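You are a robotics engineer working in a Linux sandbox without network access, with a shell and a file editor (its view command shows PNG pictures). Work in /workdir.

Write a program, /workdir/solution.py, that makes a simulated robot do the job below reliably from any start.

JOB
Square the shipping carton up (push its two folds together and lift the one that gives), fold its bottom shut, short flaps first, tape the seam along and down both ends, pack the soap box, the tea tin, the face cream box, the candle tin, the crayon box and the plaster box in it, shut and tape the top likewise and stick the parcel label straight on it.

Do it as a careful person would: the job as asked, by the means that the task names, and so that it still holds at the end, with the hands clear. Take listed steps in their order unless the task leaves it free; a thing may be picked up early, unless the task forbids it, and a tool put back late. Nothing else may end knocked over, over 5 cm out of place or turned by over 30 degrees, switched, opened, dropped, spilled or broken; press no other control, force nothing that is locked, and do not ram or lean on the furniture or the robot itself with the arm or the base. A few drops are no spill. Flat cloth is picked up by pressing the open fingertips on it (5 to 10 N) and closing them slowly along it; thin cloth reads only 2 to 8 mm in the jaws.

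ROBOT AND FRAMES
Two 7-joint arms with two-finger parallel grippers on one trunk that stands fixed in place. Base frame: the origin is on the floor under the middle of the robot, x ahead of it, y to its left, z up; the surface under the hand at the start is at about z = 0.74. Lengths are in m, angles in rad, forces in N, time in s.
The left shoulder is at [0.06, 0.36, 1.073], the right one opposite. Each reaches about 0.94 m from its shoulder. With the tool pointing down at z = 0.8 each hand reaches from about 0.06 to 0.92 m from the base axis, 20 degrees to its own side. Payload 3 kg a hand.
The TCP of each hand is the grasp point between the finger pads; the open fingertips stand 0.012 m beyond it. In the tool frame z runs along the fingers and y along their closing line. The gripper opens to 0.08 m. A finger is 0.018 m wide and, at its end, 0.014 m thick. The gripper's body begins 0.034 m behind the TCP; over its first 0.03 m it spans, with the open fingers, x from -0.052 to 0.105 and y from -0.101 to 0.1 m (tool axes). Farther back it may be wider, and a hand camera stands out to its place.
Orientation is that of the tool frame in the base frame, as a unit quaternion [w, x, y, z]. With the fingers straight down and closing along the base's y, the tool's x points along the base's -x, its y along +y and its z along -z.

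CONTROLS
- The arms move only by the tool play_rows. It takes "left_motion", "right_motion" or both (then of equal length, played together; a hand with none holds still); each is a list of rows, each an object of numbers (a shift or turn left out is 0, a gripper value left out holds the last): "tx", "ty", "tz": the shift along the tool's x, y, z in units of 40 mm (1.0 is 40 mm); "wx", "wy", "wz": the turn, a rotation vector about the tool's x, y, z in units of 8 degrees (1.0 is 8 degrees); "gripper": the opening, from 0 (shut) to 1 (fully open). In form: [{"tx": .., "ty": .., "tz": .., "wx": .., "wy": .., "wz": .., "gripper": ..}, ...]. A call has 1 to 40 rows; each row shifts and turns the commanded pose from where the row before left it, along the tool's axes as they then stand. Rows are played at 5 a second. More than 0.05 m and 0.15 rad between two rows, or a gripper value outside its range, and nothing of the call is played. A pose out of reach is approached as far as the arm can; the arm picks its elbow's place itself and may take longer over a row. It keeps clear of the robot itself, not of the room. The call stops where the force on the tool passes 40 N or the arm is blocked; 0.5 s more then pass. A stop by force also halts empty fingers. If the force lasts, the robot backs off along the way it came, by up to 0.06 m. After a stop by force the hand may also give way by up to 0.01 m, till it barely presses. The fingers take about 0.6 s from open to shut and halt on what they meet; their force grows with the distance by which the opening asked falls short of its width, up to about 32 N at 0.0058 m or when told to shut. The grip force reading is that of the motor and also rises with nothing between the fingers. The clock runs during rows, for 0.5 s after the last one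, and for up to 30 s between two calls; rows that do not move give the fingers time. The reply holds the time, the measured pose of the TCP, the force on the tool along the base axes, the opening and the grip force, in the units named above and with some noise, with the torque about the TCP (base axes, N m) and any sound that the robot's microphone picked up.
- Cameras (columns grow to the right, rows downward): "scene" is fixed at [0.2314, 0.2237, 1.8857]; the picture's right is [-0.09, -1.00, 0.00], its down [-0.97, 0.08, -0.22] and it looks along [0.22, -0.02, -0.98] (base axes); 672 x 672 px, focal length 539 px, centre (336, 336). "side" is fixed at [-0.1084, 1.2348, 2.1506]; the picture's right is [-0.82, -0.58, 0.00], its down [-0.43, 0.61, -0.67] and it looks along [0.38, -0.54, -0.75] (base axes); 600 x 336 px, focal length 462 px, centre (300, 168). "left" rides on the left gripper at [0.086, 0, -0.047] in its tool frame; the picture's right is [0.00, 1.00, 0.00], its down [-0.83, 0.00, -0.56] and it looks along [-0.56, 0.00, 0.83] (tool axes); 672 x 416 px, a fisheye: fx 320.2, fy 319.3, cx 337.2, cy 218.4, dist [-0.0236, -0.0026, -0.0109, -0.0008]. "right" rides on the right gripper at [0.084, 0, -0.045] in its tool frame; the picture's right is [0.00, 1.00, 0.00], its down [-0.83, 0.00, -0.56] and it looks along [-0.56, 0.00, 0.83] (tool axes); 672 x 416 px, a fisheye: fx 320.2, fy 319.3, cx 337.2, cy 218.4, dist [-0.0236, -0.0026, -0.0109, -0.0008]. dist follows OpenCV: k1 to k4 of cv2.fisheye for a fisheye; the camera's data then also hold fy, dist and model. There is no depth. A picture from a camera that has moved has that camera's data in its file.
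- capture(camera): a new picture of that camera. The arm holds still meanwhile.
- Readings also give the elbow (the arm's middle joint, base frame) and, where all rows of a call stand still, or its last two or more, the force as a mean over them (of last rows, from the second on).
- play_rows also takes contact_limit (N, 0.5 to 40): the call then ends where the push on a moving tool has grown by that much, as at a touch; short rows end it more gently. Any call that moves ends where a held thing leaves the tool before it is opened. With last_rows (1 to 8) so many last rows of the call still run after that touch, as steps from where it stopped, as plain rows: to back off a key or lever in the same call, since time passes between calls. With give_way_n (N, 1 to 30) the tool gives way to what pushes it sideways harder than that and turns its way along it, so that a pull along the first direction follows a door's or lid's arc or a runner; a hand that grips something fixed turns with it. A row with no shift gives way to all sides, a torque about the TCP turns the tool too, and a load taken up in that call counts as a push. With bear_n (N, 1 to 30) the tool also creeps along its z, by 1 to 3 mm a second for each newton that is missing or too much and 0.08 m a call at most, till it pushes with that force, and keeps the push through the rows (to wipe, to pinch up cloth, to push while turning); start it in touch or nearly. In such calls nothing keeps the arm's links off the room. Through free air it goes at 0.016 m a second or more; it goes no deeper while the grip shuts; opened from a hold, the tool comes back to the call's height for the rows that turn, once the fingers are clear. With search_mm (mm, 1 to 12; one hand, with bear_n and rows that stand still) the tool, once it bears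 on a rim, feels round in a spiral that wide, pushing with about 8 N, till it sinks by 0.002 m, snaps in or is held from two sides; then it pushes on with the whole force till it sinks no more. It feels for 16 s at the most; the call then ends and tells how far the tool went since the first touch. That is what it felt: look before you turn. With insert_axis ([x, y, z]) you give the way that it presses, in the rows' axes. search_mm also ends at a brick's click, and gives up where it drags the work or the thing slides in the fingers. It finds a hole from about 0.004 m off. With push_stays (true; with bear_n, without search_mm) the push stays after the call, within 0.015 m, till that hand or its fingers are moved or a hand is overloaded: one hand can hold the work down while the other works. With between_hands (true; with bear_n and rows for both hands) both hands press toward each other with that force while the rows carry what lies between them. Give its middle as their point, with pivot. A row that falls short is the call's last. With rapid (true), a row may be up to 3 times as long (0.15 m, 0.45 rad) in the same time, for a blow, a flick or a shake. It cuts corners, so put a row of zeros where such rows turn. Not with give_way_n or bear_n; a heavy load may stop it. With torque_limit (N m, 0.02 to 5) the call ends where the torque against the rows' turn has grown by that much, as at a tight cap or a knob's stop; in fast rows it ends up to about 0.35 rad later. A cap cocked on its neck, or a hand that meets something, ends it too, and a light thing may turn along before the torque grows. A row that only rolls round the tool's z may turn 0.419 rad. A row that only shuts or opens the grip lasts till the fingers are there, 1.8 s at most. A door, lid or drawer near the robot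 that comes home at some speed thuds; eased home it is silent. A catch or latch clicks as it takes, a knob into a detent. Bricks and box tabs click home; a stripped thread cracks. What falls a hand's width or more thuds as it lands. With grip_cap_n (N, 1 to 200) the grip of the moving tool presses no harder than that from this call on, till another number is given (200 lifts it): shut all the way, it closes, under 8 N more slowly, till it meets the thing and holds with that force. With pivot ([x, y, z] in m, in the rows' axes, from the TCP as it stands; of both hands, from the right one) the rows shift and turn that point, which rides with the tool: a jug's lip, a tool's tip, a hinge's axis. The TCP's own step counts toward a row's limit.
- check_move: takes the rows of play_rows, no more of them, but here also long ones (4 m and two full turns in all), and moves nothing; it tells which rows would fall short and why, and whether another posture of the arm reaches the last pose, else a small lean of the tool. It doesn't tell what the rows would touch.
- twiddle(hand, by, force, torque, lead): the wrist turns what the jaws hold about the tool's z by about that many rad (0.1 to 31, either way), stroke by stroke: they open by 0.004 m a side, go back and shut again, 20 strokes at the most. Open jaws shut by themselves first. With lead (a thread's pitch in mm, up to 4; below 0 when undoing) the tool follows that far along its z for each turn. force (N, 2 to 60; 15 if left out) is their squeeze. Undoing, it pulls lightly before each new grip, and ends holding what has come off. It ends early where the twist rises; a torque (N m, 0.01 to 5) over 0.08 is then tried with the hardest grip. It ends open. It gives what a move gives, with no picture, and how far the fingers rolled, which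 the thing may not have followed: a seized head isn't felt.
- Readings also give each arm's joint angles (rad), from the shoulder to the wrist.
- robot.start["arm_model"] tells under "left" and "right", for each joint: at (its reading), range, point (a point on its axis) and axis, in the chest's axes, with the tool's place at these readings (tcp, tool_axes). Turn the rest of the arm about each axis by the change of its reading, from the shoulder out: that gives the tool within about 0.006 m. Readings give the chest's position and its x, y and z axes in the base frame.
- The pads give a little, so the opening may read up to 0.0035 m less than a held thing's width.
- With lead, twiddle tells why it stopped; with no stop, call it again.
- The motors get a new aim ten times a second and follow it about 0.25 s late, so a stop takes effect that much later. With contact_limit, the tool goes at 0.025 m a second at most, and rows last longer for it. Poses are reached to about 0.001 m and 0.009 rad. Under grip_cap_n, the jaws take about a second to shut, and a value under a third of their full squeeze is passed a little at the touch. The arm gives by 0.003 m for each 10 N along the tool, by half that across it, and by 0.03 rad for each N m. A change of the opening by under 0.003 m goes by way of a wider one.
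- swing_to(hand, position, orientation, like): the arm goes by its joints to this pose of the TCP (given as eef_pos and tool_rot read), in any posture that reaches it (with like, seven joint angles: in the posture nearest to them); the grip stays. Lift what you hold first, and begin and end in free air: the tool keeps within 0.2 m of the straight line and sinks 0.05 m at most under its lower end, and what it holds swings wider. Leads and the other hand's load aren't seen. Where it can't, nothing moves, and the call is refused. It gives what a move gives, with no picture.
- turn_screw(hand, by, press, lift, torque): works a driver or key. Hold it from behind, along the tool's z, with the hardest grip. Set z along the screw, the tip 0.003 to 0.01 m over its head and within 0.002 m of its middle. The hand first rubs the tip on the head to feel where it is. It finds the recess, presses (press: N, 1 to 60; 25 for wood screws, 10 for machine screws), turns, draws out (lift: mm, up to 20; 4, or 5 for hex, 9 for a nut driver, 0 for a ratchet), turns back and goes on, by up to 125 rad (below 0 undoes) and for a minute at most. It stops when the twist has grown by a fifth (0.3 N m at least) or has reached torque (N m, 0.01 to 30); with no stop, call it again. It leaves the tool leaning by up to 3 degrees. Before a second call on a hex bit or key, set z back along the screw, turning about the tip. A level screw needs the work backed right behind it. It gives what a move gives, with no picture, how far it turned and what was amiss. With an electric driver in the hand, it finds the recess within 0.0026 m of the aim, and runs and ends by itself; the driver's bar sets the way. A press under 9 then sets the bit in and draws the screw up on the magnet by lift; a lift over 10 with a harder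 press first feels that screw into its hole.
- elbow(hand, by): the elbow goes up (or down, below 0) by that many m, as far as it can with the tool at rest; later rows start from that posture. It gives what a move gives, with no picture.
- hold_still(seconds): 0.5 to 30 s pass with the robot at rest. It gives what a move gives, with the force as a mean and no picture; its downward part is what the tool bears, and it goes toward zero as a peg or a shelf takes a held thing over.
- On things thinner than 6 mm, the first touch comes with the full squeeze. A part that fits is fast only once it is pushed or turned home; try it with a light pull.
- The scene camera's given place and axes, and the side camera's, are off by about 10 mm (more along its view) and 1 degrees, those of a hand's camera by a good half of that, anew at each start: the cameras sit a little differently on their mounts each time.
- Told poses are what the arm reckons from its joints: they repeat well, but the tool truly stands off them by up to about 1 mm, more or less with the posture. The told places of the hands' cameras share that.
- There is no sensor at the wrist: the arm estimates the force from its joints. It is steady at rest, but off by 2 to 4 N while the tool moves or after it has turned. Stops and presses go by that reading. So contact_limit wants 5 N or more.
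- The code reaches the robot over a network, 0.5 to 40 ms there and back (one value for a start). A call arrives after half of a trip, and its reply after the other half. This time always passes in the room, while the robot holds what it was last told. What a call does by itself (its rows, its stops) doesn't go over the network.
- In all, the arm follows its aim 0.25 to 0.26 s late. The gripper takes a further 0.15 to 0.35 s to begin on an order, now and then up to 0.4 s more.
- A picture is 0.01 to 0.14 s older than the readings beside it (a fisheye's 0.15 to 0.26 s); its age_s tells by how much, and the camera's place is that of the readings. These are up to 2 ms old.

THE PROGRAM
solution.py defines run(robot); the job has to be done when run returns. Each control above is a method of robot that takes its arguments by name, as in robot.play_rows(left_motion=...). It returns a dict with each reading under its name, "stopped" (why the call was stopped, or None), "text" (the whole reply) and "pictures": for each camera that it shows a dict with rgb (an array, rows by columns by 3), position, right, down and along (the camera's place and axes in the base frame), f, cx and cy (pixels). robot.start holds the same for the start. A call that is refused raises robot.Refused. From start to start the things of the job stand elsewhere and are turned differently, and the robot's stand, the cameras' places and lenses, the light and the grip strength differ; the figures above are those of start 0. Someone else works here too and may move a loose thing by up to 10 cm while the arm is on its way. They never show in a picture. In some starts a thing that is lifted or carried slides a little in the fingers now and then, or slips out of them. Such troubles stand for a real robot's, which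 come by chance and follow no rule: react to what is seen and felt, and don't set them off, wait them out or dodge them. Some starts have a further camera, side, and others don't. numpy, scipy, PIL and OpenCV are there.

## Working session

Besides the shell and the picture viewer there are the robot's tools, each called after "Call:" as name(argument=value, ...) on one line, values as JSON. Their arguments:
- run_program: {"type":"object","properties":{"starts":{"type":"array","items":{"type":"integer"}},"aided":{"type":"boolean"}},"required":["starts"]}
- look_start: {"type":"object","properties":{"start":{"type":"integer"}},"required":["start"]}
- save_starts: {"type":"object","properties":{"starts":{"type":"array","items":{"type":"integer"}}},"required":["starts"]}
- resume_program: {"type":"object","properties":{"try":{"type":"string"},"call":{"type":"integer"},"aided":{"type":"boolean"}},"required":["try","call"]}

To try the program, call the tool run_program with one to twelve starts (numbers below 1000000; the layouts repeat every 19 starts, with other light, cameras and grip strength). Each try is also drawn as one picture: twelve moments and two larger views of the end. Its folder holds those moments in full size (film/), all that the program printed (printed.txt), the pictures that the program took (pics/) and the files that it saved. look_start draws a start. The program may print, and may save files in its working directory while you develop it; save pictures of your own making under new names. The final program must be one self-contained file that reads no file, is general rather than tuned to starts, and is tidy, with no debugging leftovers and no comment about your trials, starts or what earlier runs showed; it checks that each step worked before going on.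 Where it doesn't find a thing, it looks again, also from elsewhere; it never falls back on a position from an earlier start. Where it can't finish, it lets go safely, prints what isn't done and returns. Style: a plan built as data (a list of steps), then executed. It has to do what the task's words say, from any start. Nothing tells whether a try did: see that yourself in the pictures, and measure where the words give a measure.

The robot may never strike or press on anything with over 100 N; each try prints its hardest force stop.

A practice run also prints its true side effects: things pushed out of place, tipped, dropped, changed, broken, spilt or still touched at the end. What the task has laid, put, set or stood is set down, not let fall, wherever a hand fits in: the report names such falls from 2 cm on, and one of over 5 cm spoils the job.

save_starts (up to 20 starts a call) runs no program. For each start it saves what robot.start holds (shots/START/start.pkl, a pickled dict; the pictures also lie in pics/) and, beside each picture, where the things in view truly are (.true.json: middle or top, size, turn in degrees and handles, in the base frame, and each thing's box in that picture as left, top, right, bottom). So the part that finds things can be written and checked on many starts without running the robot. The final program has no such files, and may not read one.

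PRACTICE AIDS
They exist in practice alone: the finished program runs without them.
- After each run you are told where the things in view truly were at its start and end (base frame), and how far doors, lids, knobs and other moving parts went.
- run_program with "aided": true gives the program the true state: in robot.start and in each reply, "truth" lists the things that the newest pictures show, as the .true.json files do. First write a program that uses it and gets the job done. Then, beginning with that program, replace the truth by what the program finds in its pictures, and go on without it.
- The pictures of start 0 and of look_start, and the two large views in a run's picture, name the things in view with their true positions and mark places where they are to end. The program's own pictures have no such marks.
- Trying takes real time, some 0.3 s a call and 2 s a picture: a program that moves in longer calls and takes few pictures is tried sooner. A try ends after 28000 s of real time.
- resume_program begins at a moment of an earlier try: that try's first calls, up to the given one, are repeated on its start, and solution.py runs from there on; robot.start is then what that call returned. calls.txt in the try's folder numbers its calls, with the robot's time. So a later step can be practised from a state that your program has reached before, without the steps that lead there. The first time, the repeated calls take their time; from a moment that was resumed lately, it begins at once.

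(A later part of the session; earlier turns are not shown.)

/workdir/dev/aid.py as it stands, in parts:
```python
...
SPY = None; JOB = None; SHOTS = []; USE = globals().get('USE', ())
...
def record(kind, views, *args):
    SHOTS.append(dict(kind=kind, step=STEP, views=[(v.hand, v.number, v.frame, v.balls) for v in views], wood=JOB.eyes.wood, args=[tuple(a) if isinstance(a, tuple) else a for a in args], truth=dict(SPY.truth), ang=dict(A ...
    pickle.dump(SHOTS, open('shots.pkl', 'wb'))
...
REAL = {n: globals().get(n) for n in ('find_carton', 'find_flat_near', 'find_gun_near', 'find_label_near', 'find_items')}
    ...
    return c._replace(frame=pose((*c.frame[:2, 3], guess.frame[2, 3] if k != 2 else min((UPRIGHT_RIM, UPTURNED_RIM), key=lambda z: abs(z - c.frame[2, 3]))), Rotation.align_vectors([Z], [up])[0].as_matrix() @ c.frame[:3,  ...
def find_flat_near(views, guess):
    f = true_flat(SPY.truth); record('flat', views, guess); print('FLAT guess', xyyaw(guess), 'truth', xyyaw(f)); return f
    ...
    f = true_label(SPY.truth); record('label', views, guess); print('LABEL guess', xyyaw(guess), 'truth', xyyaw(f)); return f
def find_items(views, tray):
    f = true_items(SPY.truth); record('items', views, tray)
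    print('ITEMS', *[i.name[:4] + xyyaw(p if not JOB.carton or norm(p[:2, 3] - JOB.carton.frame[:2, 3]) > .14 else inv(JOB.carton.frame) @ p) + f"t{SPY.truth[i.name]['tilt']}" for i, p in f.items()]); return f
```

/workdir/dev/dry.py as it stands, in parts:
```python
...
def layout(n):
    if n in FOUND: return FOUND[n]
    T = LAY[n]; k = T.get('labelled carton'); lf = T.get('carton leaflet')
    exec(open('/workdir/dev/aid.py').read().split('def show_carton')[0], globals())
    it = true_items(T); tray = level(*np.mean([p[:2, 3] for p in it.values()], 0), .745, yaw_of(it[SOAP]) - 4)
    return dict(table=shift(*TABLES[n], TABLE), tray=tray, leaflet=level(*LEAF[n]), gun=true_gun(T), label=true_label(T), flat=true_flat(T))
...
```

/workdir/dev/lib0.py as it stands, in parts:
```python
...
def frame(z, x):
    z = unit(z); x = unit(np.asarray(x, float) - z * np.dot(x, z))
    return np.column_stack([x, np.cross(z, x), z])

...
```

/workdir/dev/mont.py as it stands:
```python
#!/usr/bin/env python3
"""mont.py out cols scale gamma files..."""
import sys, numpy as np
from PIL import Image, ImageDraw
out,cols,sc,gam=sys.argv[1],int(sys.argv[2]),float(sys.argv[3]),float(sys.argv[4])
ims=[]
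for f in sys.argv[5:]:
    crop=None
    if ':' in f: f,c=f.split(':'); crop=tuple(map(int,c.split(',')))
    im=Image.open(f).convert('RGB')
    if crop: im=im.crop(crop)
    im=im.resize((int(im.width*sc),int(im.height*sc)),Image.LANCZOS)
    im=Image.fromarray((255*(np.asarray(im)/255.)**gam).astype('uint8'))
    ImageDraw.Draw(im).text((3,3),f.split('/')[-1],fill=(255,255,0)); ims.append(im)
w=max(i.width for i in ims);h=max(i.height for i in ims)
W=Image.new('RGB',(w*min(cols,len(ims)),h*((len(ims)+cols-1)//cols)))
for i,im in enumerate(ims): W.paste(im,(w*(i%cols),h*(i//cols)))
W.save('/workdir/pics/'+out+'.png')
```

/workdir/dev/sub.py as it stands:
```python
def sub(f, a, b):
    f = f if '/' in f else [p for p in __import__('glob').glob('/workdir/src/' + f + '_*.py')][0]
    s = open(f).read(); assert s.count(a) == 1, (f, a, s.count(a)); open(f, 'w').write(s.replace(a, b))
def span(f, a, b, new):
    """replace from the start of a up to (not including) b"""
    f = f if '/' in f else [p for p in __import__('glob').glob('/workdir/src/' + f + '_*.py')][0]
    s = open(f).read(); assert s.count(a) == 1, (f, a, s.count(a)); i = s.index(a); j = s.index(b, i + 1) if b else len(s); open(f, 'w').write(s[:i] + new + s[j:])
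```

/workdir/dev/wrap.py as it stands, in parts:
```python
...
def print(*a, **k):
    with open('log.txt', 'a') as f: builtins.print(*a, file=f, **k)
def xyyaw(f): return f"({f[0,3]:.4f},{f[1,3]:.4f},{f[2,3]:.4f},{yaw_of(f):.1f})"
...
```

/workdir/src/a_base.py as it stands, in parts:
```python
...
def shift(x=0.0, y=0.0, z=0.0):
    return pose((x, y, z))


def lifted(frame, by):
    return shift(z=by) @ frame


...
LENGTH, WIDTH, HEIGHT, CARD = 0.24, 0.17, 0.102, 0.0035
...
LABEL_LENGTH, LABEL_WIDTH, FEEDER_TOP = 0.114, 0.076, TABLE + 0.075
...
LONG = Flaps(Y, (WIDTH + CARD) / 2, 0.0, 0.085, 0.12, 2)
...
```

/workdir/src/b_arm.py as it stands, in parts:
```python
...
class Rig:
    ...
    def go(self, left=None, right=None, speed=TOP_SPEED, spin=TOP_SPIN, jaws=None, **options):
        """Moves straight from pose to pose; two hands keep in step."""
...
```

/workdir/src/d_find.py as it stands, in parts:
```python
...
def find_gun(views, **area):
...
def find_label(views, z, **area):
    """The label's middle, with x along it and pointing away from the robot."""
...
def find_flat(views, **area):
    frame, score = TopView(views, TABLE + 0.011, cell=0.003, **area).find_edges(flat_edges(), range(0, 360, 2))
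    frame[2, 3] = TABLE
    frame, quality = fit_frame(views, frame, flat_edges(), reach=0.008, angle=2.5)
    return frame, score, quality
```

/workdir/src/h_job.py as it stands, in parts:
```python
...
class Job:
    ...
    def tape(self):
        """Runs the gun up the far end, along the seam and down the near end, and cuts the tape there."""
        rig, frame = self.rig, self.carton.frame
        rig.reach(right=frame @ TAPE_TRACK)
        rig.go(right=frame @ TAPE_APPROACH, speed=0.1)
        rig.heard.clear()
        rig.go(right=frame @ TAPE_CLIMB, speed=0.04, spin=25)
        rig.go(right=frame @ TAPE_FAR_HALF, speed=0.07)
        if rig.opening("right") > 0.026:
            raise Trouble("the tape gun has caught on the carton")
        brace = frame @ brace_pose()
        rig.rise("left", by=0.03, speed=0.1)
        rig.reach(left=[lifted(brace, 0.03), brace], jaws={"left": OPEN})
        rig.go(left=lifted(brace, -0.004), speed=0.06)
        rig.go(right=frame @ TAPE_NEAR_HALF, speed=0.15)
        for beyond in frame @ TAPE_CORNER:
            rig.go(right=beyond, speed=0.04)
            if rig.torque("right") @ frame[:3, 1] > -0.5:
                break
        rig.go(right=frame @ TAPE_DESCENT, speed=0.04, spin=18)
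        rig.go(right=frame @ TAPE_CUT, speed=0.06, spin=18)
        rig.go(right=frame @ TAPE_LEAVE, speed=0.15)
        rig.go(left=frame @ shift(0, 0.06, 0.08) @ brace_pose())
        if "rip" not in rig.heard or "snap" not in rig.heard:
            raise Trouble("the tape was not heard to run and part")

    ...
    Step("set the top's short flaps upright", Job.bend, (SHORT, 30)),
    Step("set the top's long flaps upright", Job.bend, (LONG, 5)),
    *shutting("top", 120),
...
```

View /workdir/runs/048_start12/film.png

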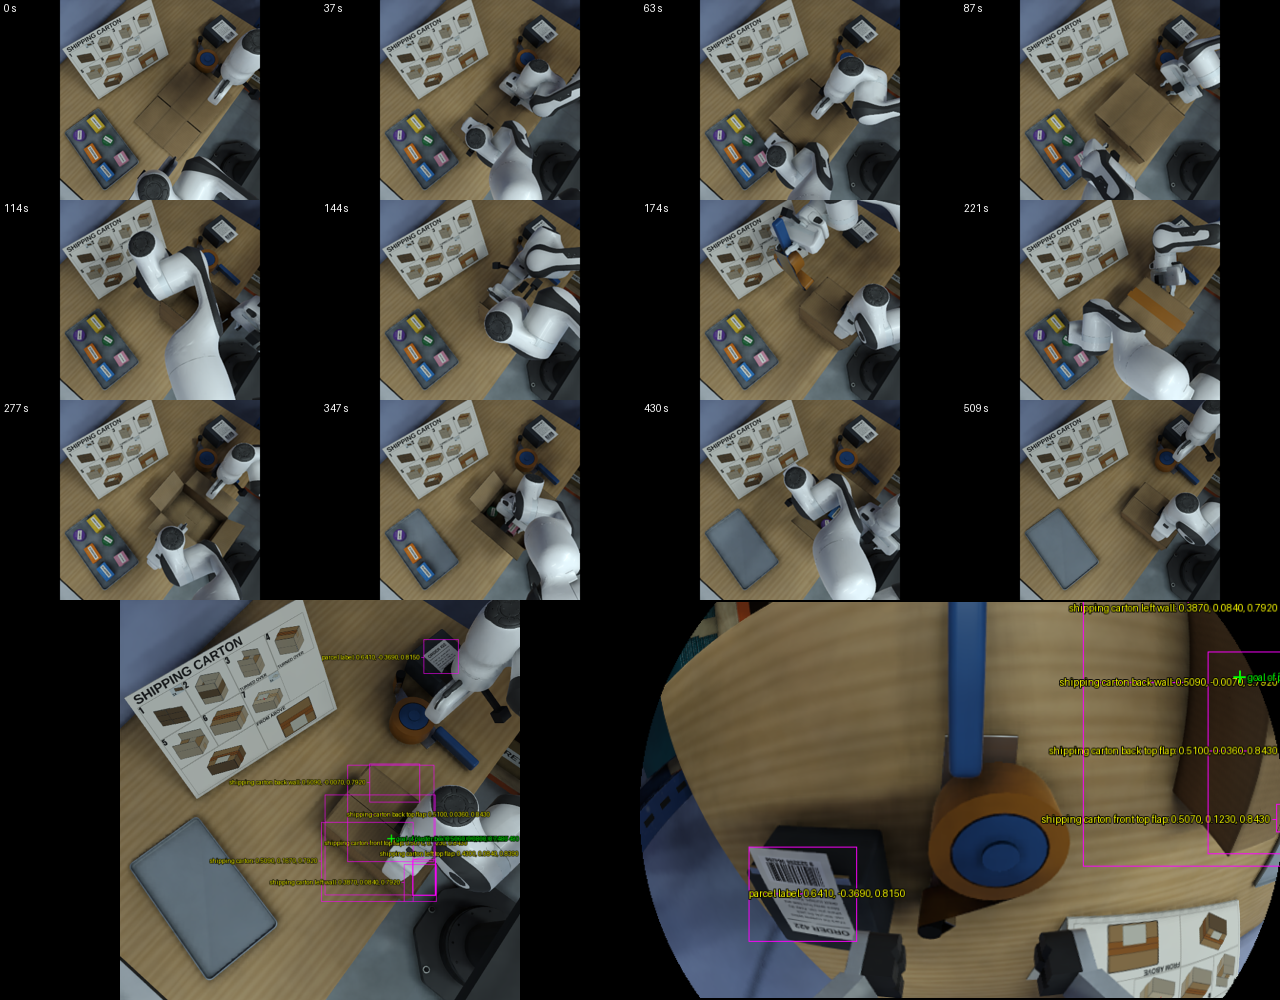

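```bash
cd /workdir && python3 - <<'E'
exec(open('dev/sub.py').read())
s=open('src/d_find.py').read()
s+='''

def around(frame, reach):
    return {"low": frame[:2, 3] - reach, "high": frame[:2, 3] + reach}


def find_gun_near(views, guess):
    return find_gun(views, **around(guess @ shift(0.07), 0.27))


def find_label_near(views, guess):
    return find_label(views, FEEDER_TOP, **around(guess, 0.2))


def find_flat_near(views, guess):
    return find_flat(views, **around(guess @ shift(WIDTH / 2), 0.36))[0]
'''
open('src/d_find.py','w').write(s)
span('/workdir/dev/aid.py','def find_flat_near(','def find_items(','''def compare(kind, true, views, guess):
    try: f = true(SPY.truth)
    except KeyError: f = None
    seen = REAL[f'find_{kind}_near'](views, guess); record(kind, views, guess)
    print(kind.upper(), 'guess', xyyaw(guess), 'truth', f is not None and xyyaw(f), 'seen', seen is not None and xyyaw(seen)); return seen if f is None else f
def find_flat_near(views, guess): return compare('flat', true_flat, views, guess)
def find_gun_near(views, guess): return compare('gun', true_gun, views, guess)
def find_label_near(views, guess): return compare('label', true_label, views, guess)
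''')
sub('h','(LONG, 5)','(LONG, 0.1)')
E
dev/res 048_start12 24 27
```

```text
call 302
1697 solution.py
```

Call:
resume_program(try="048_start12", call=302, aided=true)

```text
start 12: the program ran to its end; ended at 540 s after 21 calls; force stops 1, the hardest at 40 N; side effects: parcel front top is still touched; tape gun is still touched; picture: runs/049_start12/film.png
truly, at the start (base frame, m): shipping carton middle [0.573, 0.151, 0.742], turned -93.0 degrees; soap box middle [0.839, 0.378, 0.758], turned 170.0 degrees; shipping carton inside top [0.529, 0.153, 0.828], turned -93.0 degrees; tea tin middle [0.741, 0.399, 0.765], turned -173.0 degrees; face cream box middle [0.643, 0.421, 0.765], turned 163.0 degrees; candle tin middle [0.857, 0.461, 0.761], turned 132.0 degrees; crayon box middle [0.76, 0.483, 0.754], turned 165.0 degrees; plaster box middle [0.662, 0.505, 0.757], turned 171.0 degrees; parcel label middle [0.641, -0.369, 0.815], turned -101.0 degrees; shipping carton back bottom flap middle [0.47, -0.013, 0.752], turned to 0.0 degrees (shut 90.0, open 0.0); shipping carton back wall middle [0.563, -0.019, 0.752], turned to 178.0 degrees (shut 90.0, open 0.0); shipping carton left bottom flap middle [0.485, 0.191, 0.749], turned to 0.0 degrees (shut 90.0, open 0.0); shipping carton left wall middle [0.575, 0.186, 0.749], turned to 2.0 degrees (shut 90.0, open 0.0); shipping carton back top flap middle [0.657, -0.024, 0.752], turned to 0.0 degrees (shut 90.0, open 0.0); shipping carton front bottom flap middle [0.48, 0.156, 0.742], turned to 0.0 degrees (shut 90.0, open 0.0); blue tape gun middle [0.586, -0.202, 0.769], turned -9.0 degrees
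truly, at the end (base frame, m): shipping carton middle [0.509, 0.166, 0.792], turned -2.0 degrees; soap box middle [0.422, 0.042, 0.761], turned 89.0 degrees; tea tin middle [0.599, 0.114, 0.768], turned 117.0 degrees; face cream box middle [0.424, 0.119, 0.768], turned 88.0 degrees; candle tin middle [0.512, 0.117, 0.76], turned 134.0 degrees; crayon box middle [0.596, 0.039, 0.757], turned 88.0 degrees; plaster box middle [0.511, 0.041, 0.756], turned 88.0 degrees; parcel label middle [0.641, -0.369, 0.815], turned -101.0 degrees; shipping carton front top flap middle [0.507, 0.123, 0.843], turned to 90.3 degrees (shut 90.0, open 0.0); blue tape gun middle [0.633, 0.073, 0.96], turned -178.0 degrees; shipping carton left top flap middle [0.43, 0.084, 0.839], turned to 90.0 degrees (shut 90.0, open 0.0); shipping carton right top flap middle [0.588, 0.075, 0.839], turned to 90.0 degrees (shut 90.0, open 0.0); shipping carton back top flap middle [0.511, 0.036, 0.843], turned to 90.2 degrees (shut 90.0, open 0.0); shipping carton front bottom flap middle [0.507, 0.123, 0.742], turned to 90.0 degrees (shut 90.0, open 0.0); shipping carton left bottom flap middle [0.43, 0.084, 0.745], turned to 89.7 degrees (shut 90.0, open 0.0); shipping carton right wall middle [0.631, 0.075, 0.792], turned to 87.8 degrees (shut 90.0, open 0.0)
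truly, parts that move: shipping carton back bottom flap turns from 90 (shut) to 0 (open) degrees: 0 at the start, 0 to 90.1 on the way, 90 at the end; shipping carton back wall turns from 90 (shut) to 0 (open) degrees: 178 at the start, 92.2 to 178 on the way, 92.2 at the end; shipping carton left bottom flap turns from 90 (shut) to 0 (open) degrees: 0 at the start, 0 to 89.9 on the way, 89.7 at the end; shipping carton left wall turns from 90 (shut) to 0 (open) degrees: 2 at the start, 2 to 87.8 on the way, 87.8 at the end; shipping carton back top flap turns from 90 (shut) to 0 (open) degrees: 0 at the start, -89.7 to 90.3 on the way, 90.2 at the end; shipping carton front bottom flap turns from 90 (shut) to 0 (open) degrees: 0 at the start, 0 to 90.2 on the way, 90 at the end; shipping carton front top flap turns from 90 (shut) to 0 (open) degrees: 0.7 at the start, -89.9 to 90.3 on the way, 90.3 at the end; shipping carton left top flap turns from 90 (shut) to 0 (open) degrees: 0 at the start, -92.5 to 118.6 on the way, 90 at the end
failed at 25 tape the top  short of its aim")
<run_path>.Trouble: stopped in row 3 (left hand): the force on the tool passed its limit at 40 N (the readings are from after the stop); the commanded pose is now the measured one
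```

```bash
cd /workdir && dev/lg 049 24 27 | sed 's/|.*\/90//' | cut -c1-170; dev/lg 046_start12 7 8 | sed 's/|.*\/90//' | cut -c1-170; ls runs/049_start12/pics runs/049_start12/film
```

```text
--- 049_start12
== 24 take the tape gun (call 302,cpu 1,04:21:50)
 #303 play12 t=507.6 R(.561,-.216,.922) F(-0,1,1) o44.5  
GUN guess (.4910,-.2050,.7690,-9.0) truth False seen (.4974,-.2038,.7690,-9.4)
 #306 play3 t=510.1 R(.536,-.210,.803) F(1,0,0) o44.5  
 #307 play3 t=511.2 R(.537,-.211,.758) F(-2,0,2) o44.5  
 #308 play1 t=512.0 R(.537,-.211,.752) F(-1,0,2) o44.5  
 #309 play1 t=513.1 R(.537,-.211,.752) F(0,-0,1) o21.8 M-.1  
 #310 play2 t=514.2 R(.537,-.211,.832) F(-1,0,-4) o21.8 M.0  
== 25 tape the top (call 310,cpu 1,04:22:09)
 #311 play2 t=517.7 R(.537,-.210,.912) F(0,1,-5) o21.8 M.1  
 #312 swin t=521.6 R(.763,.086,1.132) F(-3,-2,-5) o21.8 M-.3  
 #313 play2 t=522.7 R(.764,.086,1.052) F(-3,-2,-3) o21.8 M-.2  
 #314 play8 t=524.8 R(.788,.085,.946) F(-4,-0,-3) o21.8 M-.3  
 #315 play26 t=530.6 R(.650,.090,1.048) F(-3,-1,-3) o21.8 M-.3  heard: rip,rip 
 #316 play4 t=531.9 R(.643,.091,1.017) F(-2,-1,3) o21.8 M.3  heard: rip 
 #317 play2 t=532.8 L(.448,.082,.882) F(-3,0,-2) o59.8  heard: rip 
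 #318 swin t=537.2 L(.512,.152,.890) F(-1,-1,-3) o59.8  
 #319 play1 t=538.3 L(.512,.152,.890) F(-1,-1,-3) o79.8  
 #320 play3 t=539.6 L(.512,.153,.860) F(-1,0,-0) o79.8  STOP stopped in row 3 (left hand): the force on the tool passed its limit at 
Traceback (most recent call last):
 File "solution.py",line 1691,in run
 try: step.action(job,*step.arguments)
 File "solution.py",line 1446,in tape
 rig.go(left=lifted(brace,-.004),speed=.06)
 File "solution.py",line 425,in go
 return self.play({hand: path[1:] for hand,path in poses.items()},jaws,**options)
 File "solution.py",line 412,in play
 raise Trouble(self.reply["stopped"] or "an arm fell short of its aim")
<run_path>.Trouble: stopped in row 3 (left hand): the force on the tool passed its limit at 40 N
--- 046_start12
== 7 take the tape gun (call 94,cpu 18,03:48:34)
 #95 play12 t=159.4 R(.561,-.214,.923) F(-0,1,2) o45  
GUN guess (.4909,-.2044,.7690,-8.3) truth (.4910,-.2050,.7690,-9.0)
 #98 play3 t=161.6 R(.531,-.211,.803) F(-2,-1,1) o45  
 #99 play3 t=162.7 R(.531,-.211,.758) F(-0,2,1) o45  
 #100 play1 t=163.4 R(.531,-.211,.753) F(-1,1,2) o45  
 #101 play1 t=165.5 R(.531,-.211,.753) F(-0,-0,2) o22  
 #102 play2 t=167.1 R(.532,-.210,.834) F(0,-1,-5) o22  
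== 8 tape the bottom (call 102,cpu 18,03:48:56)
 #103 play23 t=174.1 R(.764,.097,1.135) F(-2,0,-2) o22  
 #104 play8 t=177.0 R(.788,.095,1.029) F(-4,-3,-3) o22  
 #105 play26 t=182.9 R(.649,.100,1.132) F(-3,-0,0) o22  heard: rip,rip,rip,rip 
 #106 play4 t=184.3 R(.642,.100,1.101) F(-1,-2,4) o22  heard: rip 
 #107 play2 t=185.2 L(.448,.087,.966) F(1,1,-2) o60  
 #108 play12 t=188.1 L(.510,.160,.974) F(3,0,-1) o80  
 #109 play3 t=189.2 L(.510,.161,.944) F(-2,-1,9) o80  
 #110 play21 t=193.9 R(.264,.110,1.088) F(-0,1,0) o22  heard: rip,rip,rip 
 #111 play13 t=197.1 R(.233,.111,1.006) F(-9,1,-5) o25  heard: rip,rip 
 #112 play8 t=199.2 R(.293,.110,1.057) F(-11,1,-2) o25  heard: snap 
 #113 play5 t=200.8 R(.303,.109,1.161) F(-1,1,-6) o23  
 #114 play3 t=202.7 L(.513,.220,1.024) F(1,0,-0) o80  
runs/049_start12/film:
00_256s.png
01_274s.png
02_305s.png
03_323s.png
04_341s.png
05_381s.png
06_401s.png
07_448s.png
08_473s.png
09_499s.png
10_540s.png
11_540s.png

runs/049_start12/pics:
346_right.json
346_right.png
349_right.json
349_right.png
366_scene.json
366_scene.png
367_left.json
367_left.png
368_right.json
368_right.png
```

View /workdir/runs/049_start12/film.png

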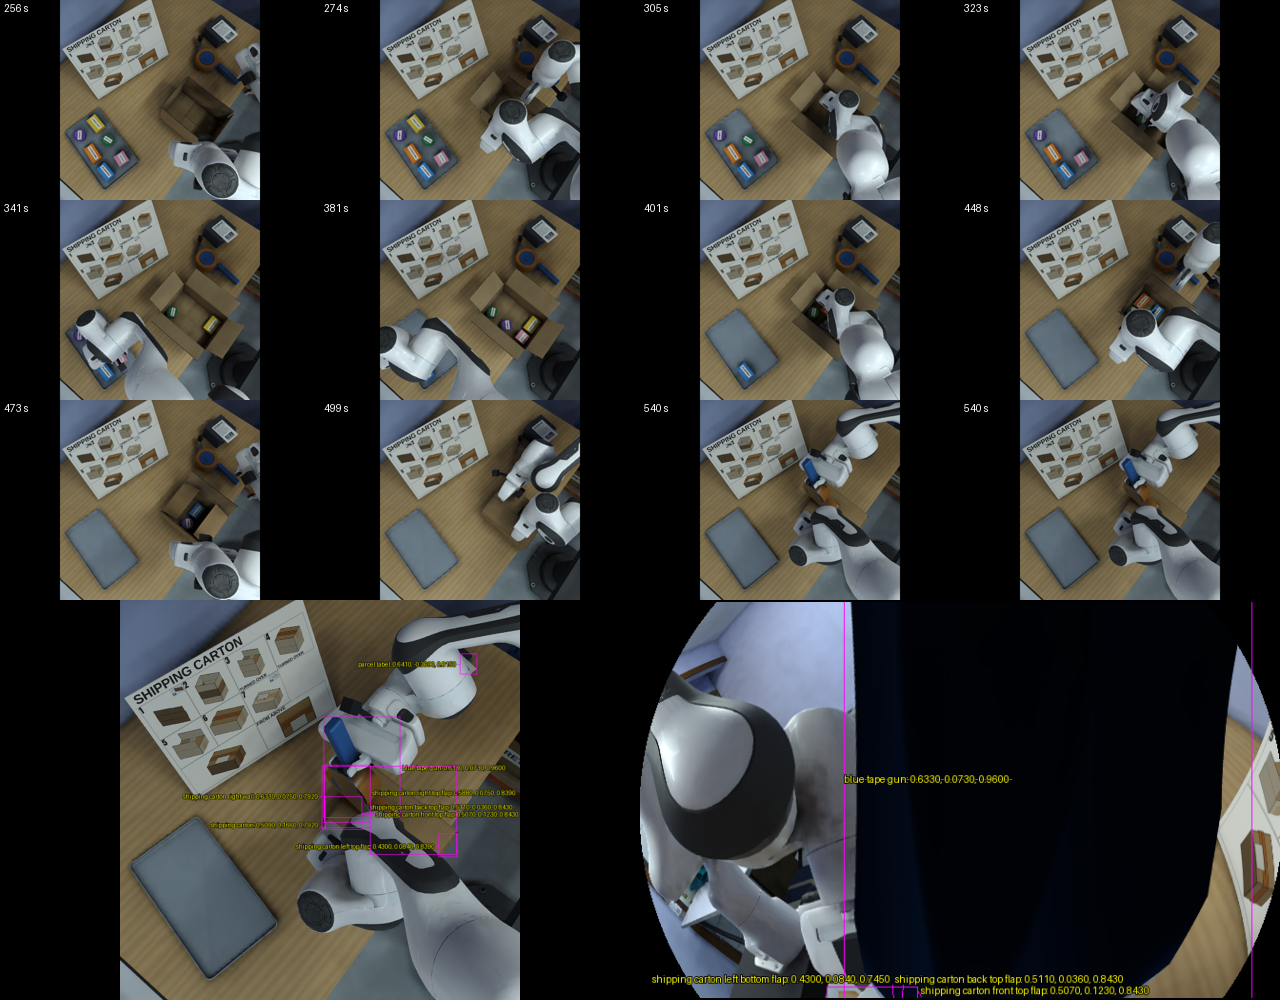

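```bash
cd /workdir && python3 - <<'E'
exec(open('dev/sub.py').read())
sub('h','''        rig.go(left=lifted(brace, -0.004), speed=0.06)
''','''        rig.go(left=lifted(brace, 0.004), speed=0.08)
        rig.go(left=lifted(brace, -0.003), speed=0.018)
''')
E
dev/res 049_start12 25 27
```

```text
call 310
1698 solution.py
```

Call:
resume_program(try="049_start12", call=310, aided=true)

```text
start 12: the program ran to its end; ended at 620 s after 53 calls; force stops 0; side effects: none; picture: runs/050_start12/film.png
truly, at the start (base frame, m): shipping carton middle [0.573, 0.151, 0.742], turned -93.0 degrees; soap box middle [0.839, 0.378, 0.758], turned 170.0 degrees; shipping carton inside top [0.529, 0.153, 0.828], turned -93.0 degrees; tea tin middle [0.741, 0.399, 0.765], turned -173.0 degrees; face cream box middle [0.643, 0.421, 0.765], turned 163.0 degrees; candle tin middle [0.857, 0.461, 0.761], turned 132.0 degrees; crayon box middle [0.76, 0.483, 0.754], turned 165.0 degrees; plaster box middle [0.662, 0.505, 0.757], turned 171.0 degrees; parcel label middle [0.641, -0.369, 0.815], turned -101.0 degrees; shipping carton back bottom flap middle [0.47, -0.013, 0.752], turned to 0.0 degrees (shut 90.0, open 0.0); shipping carton back wall middle [0.563, -0.019, 0.752], turned to 178.0 degrees (shut 90.0, open 0.0); shipping carton left bottom flap middle [0.485, 0.191, 0.749], turned to 0.0 degrees (shut 90.0, open 0.0); shipping carton left wall middle [0.575, 0.186, 0.749], turned to 2.0 degrees (shut 90.0, open 0.0); shipping carton back top flap middle [0.657, -0.024, 0.752], turned to 0.0 degrees (shut 90.0, open 0.0); shipping carton front bottom flap middle [0.48, 0.156, 0.742], turned to 0.0 degrees (shut 90.0, open 0.0); blue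 tape gun middle [0.586, -0.202, 0.769], turned -9.0 degrees
truly, at the end (base frame, m): shipping carton middle [0.455, 0.173, 0.792], turned -10.0 degrees; parcel label middle [0.43, 0.043, 0.845], turned -100.0 degrees; shipping carton front top flap middle [0.447, 0.13, 0.843], turned to 90.1 degrees (shut 90.0, open 0.0); shipping carton back top flap middle [0.437, 0.043, 0.843], turned to 90.1 degrees (shut 90.0, open 0.0); shipping carton left top flap middle [0.365, 0.103, 0.839], turned to 89.9 degrees (shut 90.0, open 0.0); shipping carton right top flap middle [0.519, 0.071, 0.839], turned to 89.9 degrees (shut 90.0, open 0.0); shipping carton back wall middle [0.43, 0.001, 0.792], turned to 92.3 degrees (shut 90.0, open 0.0); shipping carton left wall middle [0.322, 0.109, 0.792], turned to 87.7 degrees (shut 90.0, open 0.0); shipping carton right wall middle [0.562, 0.065, 0.792], turned to 87.7 degrees (shut 90.0, open 0.0); blue tape gun middle [0.595, -0.203, 0.769], turned -10.0 degrees
truly, parts that move: shipping carton back bottom flap turns from 90 (shut) to 0 (open) degrees: 0 at the start, 0 to 0 on the way, 0 at the end; shipping carton back wall turns from 90 (shut) to 0 (open) degrees: 178 at the start, 92.2 to 178 on the way, 92.3 at the end; shipping carton left bottom flap turns from 90 (shut) to 0 (open) degrees: 0 at the start, 0 to 0 on the way, 0 at the end; shipping carton left wall turns from 90 (shut) to 0 (open) degrees: 2 at the start, 2 to 87.8 on the way, 87.7 at the end; shipping carton back top flap turns from 90 (shut) to 0 (open) degrees: 0 at the start, 0 to 90.3 on the way, 90.1 at the end; shipping carton front bottom flap turns from 90 (shut) to 0 (open) degrees: 0 at the start, 0 to 90 on the way, 90 at the end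; shipping carton left top flap turns from 90 (shut) to 0 (open) degrees: 90 at the start, 89.9 to 90 on the way, 89.9 at the end; shipping carton front top flap turns from 90 (shut) to 0 (open) degrees: 90.3 at the start, 90.1 to 90.3 on the way, 90.1 at the end
```

```bash
cd /workdir && dev/lg 050 24 27 | cut -c1-200; ls runs/050_start12/pics/*.png runs/050_start12/film
```

```text
--- 050_start12
== 25 tape the top (call 310,cpu 0,04:25:07)
 #311 play2 t=517.7 R(.537,-.211,.912) F(-0,0,-5) o21.8 M.1 | btf=90 fbf=90 ftf=90 ltf=90 lw=88 rtf=90 C[.509,.166,.792] -2/90 
 #312 swin t=521.6 R(.764,.086,1.132) F(-3,-2,-4) o21.8 M-.3 | btf=90 fbf=90 ftf=90 ltf=90 lw=88 rtf=90 C[.509,.166,.792] -2/90 
 #313 play2 t=522.6 R(.763,.087,1.053) F(-2,-1,-2) o21.8 M-.3 | btf=90 fbf=90 ftf=90 ltf=90 lw=88 rtf=90 C[.509,.166,.792] -2/90 
 #314 play8 t=524.7 R(.788,.085,.945) F(-4,-1,-2) o21.8 M-.5 | btf=90 fbf=90 ftf=90 ltf=90 lw=88 rtf=90 C[.509,.166,.792] -2/90 
 #315 play26 t=530.4 R(.650,.090,1.048) F(-3,-2,-3) o21.8 M-.3 | btf=90 fbf=90 ftf=90 ltf=90 lw=88 rtf=90 C[.509,.166,.792] -2/90 heard: rip,rip 
 #316 play4 t=531.7 R(.643,.091,1.017) F(-3,-0,4) o21.8 M.4 | btf=90 fbf=90 ftf=90 ltf=90 lw=88 rtf=90 C[.509,.166,.792] -2/90 heard: rip 
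 #317 play2 t=532.8 L(.448,.082,.881) F(-3,0,-2) o59.8 | btf=90 fbf=90 ftf=90 ltf=90 lw=88 rtf=90 C[.509,.166,.792] -2/90 
 #318 swin t=537.2 L(.512,.152,.891) F(-1,-1,-3) o59.8 | btf=90 fbf=90 ftf=90 ltf=90 lw=88 rtf=90 C[.509,.166,.792] -2/90 
 #319 play1 t=538.3 L(.512,.152,.891) F(-1,-1,-2) o79.8 | btf=90 fbf=90 ftf=90 ltf=90 lw=88 rtf=90 C[.509,.166,.792] -2/90 
 #320 play2 t=539.2 L(.512,.152,.864) F(-1,-0,-2) o79.8 | btf=90 fbf=90 ftf=90 ltf=90 lw=88 rtf=90 C[.509,.166,.792] -2/90 
 #321 play2 t=540.1 L(.512,.152,.860) F(-2,-1,5) o79.8 | btf=90 fbf=90 ftf=90 ltf=90 lw=88 rtf=90 C[.509,.166,.792] -2/90 
 #322 play20 t=544.6 R(.263,.104,1.011) F(-6,-1,0) o21.8 M-.5 | btf=90 fbf=90 ftf=90 ltf=90 lw=88 rtf=90 C[.509,.166,.792] -2/90 heard: rip,rip,rip 
 #323 play3 t=545.7 R(.251,.104,.998) F(-2,0,-4) o21.8 M-.2 | btf=90 fbf=90 ftf=90 ltf=90 lw=88 rtf=90 C[.509,.166,.792] -2/90 
 #324 play11 t=548.5 R(.233,.105,.925) F(-8,-1,-5) o24.7 M.6 | btf=90 fbf=90 ftf=90 ltf=90 lw=88 rtf=90 C[.512,.168,.792] -1/90 heard: rip,rip 
 #325 play8 t=550.6 R(.294,.103,.976) F(-8,-0,-6) o25.0 M.5 | btf=90 fbf=90 ftf=90 ltf=90 lw=88 rtf=90 C[.512,.168,.792] -1/90 heard: snap,rip,snap 
 #326 play5 t=552.1 R(.303,.103,1.077) F(-1,1,-5) o22.4 M-.1 | btf=90 fbf=90 ftf=90 ltf=90 lw=88 rtf=90 C[.512,.168,.792] -1/90 
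 #327 play3 t=553.2 L(.513,.212,.940) F(-0,-1,-1) o79.8 | btf=90 fbf=90 ftf=90 ltf=90 lw=88 rtf=90 C[.512,.168,.792] -1/90 
== 26 put the tape gun back (call 327,cpu 3,04:26:52)
 #328 play18 t=557.6 R(.538,-.210,.812) F(0,-0,-3) o22.1 M.2 | btf=90 fbf=90 ftf=90 ltf=90 lw=88 rtf=90 C[.512,.168,.792] -1/90 
 #329 play2 t=558.5 R(.538,-.210,.767) F(-1,1,-3) o22.1 M-.0 | btf=90 fbf=90 ftf=90 ltf=90 lw=88 rtf=90 C[.512,.168,.792] -1/90 
 #330 play2 t=559.5 R(.538,-.211,.755) F(0,-2,0) o21.8 M-.4 | btf=90 fbf=90 ftf=90 ltf=90 lw=88 rtf=90 C[.512,.168,.792] -1/90 
 #331 play1 t=560.6 R(.538,-.210,.753) F(0,0,0) o45.0 | btf=90 fbf=90 ftf=90 ltf=90 lw=88 rtf=90 C[.512,.168,.792] -1/90 
 #332 play2 t=561.5 R(.538,-.210,.823) F(-0,-0,1) o45.0 | btf=90 fbf=90 ftf=90 ltf=90 lw=88 rtf=90 C[.512,.168,.792] -1/90 
 #333 play9 t=563.8 L(.429,.217,1.051) F(0,-1,-1) o79.8 R(.431,-.058,1.052) F(1,3,-2) o45.0 | btf=90 fbf=90 ftf=90 ltf=90 lw=88 rtf=90 C[.512,.168,.792] -1/90 
CARTON guess (.5091,.0796,.8438,-2.1) tilt [0. 0.] skew -2.2 [90. 65. 90. 90.] [90. 90. 90. 90.]
 truth (.5138,.0808,.8430,-.7) tilt [0. 0.] skew -2.2 [90. 90. 90. 90.] [90. 90. 90. 90.]
== 27 stick the label on (call 336,cpu 4,04:27:11)
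 #337 play13 t=568.2 R(.633,-.360,.967) F(-2,0,1) o35.9 | btf=90 ftf=90 ltf=90 lw=88 rtf=90 C[.512,.168,.792] -1/90 
LABEL guess (.6404,-.3679,.8150,-10.5) truth (.6410,-.3690,.8150,-11.0) seen (.6426,-.3681,.8150,-10.7)
 #340 play39 t=577.7 R(.554,-.352,.884) F(5,6,-0) o35.9 | btf=90 ftf=90 ltf=90 lw=88 rtf=90 C[.512,.168,.792] -1/90 
 #341 play2 t=578.6 R(.554,-.352,.824) F(3,6,-1) o35.9 | btf=90 ftf=90 ltf=90 lw=88 rtf=90 C[.512,.168,.792] -1/90 
 #342 play3 t=579.8 R(.592,-.360,.825) F(4,4,-2) o35.9 | btf=90 ftf=90 ltf=90 lw=88 rtf=90 C[.512,.168,.792] -1/90 
 #343 play1 t=581.1 R(.592,-.360,.831) F(0,5,14) o6.5 | btf=90 ftf=90 ltf=90 lw=88 rtf=90 C[.512,.168,.792] -1/90 
 #344 play9 t=583.4 R(.524,-.346,.894) F(4,4,-2) o.3 | btf=90 ftf=90 ltf=90 lw=88 rtf=90 C[.512,.168,.792] -1/90 
 #345 play2 t=584.3 R(.524,-.347,.954) F(5,4,-2) o.3 | btf=90 ftf=90 ltf=90 lw=88 rtf=90 C[.512,.168,.792] -1/90 
 #346 play9 t=587.4 R(.463,.035,.996) F(4,5,-2) o.3 | btf=90 ftf=90 ltf=90 lw=88 rtf=90 C[.512,.168,.792] -1/90 
 #347 play9 t=589.7 R(.464,.036,.876) F(4,4,6) o.5 | btf=90 ftf=90 ltf=90 lw=88 rtf=90 C[.513,.168,.792] -1/90 
 #351 play15 t=594.5 L(.558,.035,.916) F(0,-2,-2) o19.5 | btf=90 ftf=90 ltf=90 lw=88 rtf=90 C[.513,.168,.792] -1/90 
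 #352 play5 t=596.0 L(.558,.035,.860) F(-4,-0,6) o19.5 | btf=90 ftf=90 ltf=90 lw=88 rtf=90 C[.513,.168,.792] -1/90 
 #353 play1 t=599.1 R(.463,.037,.877) F(3,5,-1) o6.5 | btf=90 ftf=90 ltf=90 lw=88 rtf=90 C[.513,.168,.792] -1/90 
 #354 play11 t=601.8 R(.383,.037,.955) F(4,5,-1) o6.5 | btf=90 ftf=90 ltf=90 lw=88 rtf=90 C[.513,.168,.792] -1/90 
 #355 play40 t=610.6 R(.412,-.095,1.227) F(2,2,-1) o6.5 | btf=90 ftf=90 ltf=90 lw=88 rtf=90 C[.513,.168,.792] -1/90 
 #356 play3 t=611.9 R(.413,-.095,1.094) F(2,2,-2) o6.5 | btf=90 ftf=90 ltf=90 lw=88 rtf=90 C[.513,.168,.792] -1/90 
 #357 play8 t=614.0 L(.465,.035,.857) F(4,-1,6) o19.5 | btf=90 ftf=90 ltf=90 lw=88 rtf=90 C[.455,.173,.792] -10/90 
 #358 play2 t=614.9 L(.464,.036,.914) F(-0,-1,0) o19.5 | btf=90 ftf=90 ltf=90 lw=88 rtf=90 C[.455,.173,.792] -10/90 
 #359 play15 t=618.4 L(.435,.218,1.052) F(-0,-1,-1) o19.5 | btf=90 ftf=90 ltf=90 lw=88 rtf=90 C[.455,.173,.792] -10/90 
 #360 play2 t=619.4 R(.434,-.057,1.052) F(2,5,-2) o6.5 | btf=90 ftf=90 ltf=90 lw=88 rtf=90 C[.455,.173,.792] -10/90 
CARTON guess (.5138,.0808,.8438,-.7) tilt [0. 0.] skew -2.2 [90. 90. 90. 90.] [90. 90. 90. 90.]
 truth (.4422,.0869,.8430,-10.5) tilt [0. 0.] skew -2.3 [90. 90. 90. 90.] [90. 90. 90. 90.]
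runs/050_start12/pics/383_left.png
runs/050_start12/pics/384_right.png
runs/050_start12/pics/387_right.png
runs/050_start12/pics/398_left.png
runs/050_start12/pics/399_right.png
runs/050_start12/pics/411_left.png
runs/050_start12/pics/412_right.png

runs/050_start12/film:
00_505s.png
01_505s.png
02_532s.png
03_532s.png
04_532s.png
05_561s.png
06_561s.png
07_591s.png
08_591s.png
09_591s.png
10_620s.png
11_620s.png
```

View /workdir/runs/050_start12/film.png

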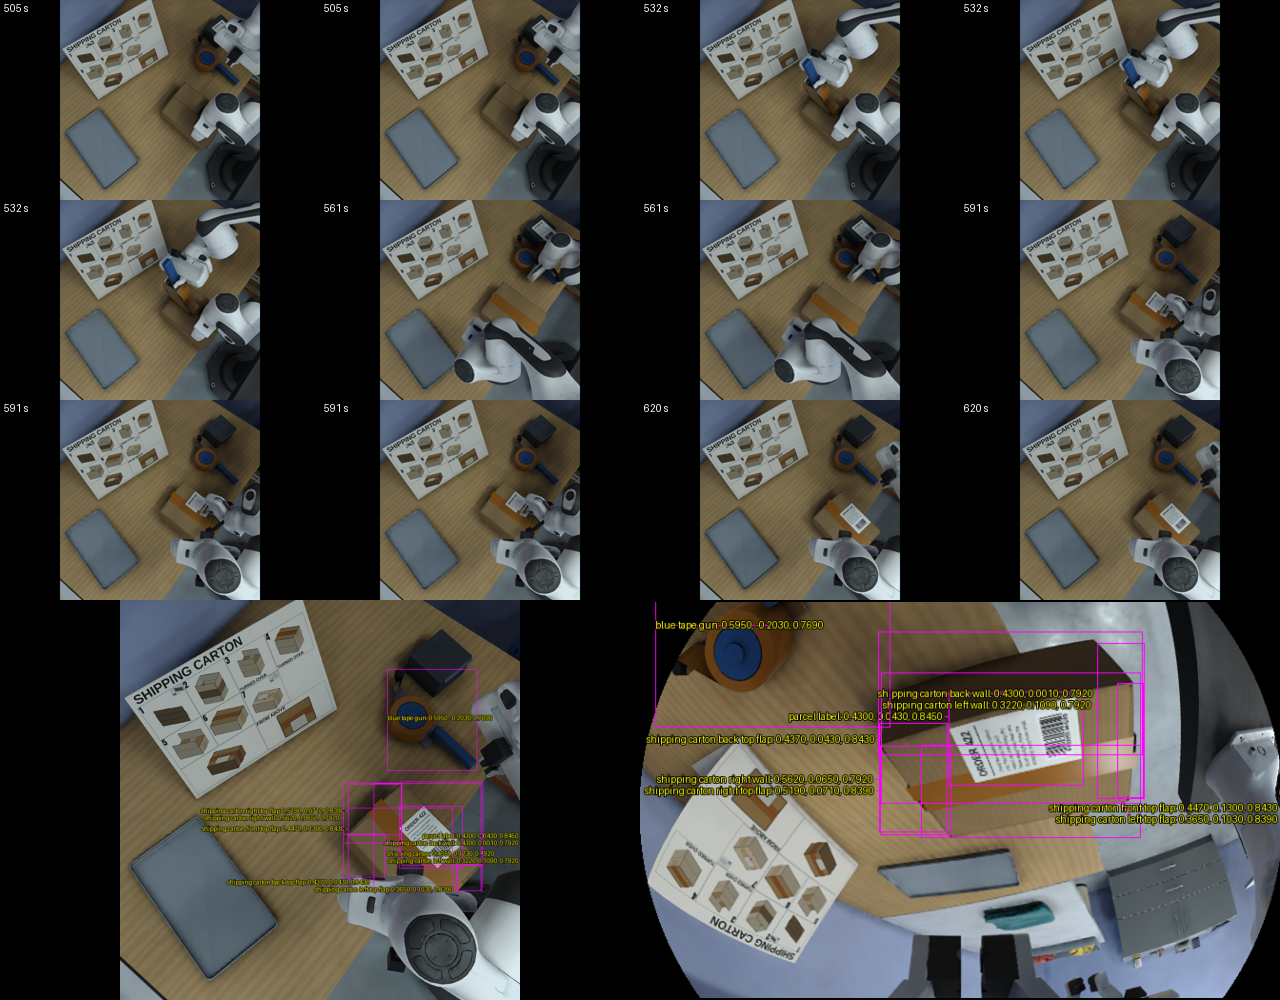

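```bash
cd /workdir && P=runs/050_start12/pics; python3 dev/mont.py m 2 1 0.7 $P/383_left.png $P/384_right.png $P/398_left.png $P/399_right.png $P/411_left.png $P/412_right.png
```

```text
(no output)
```

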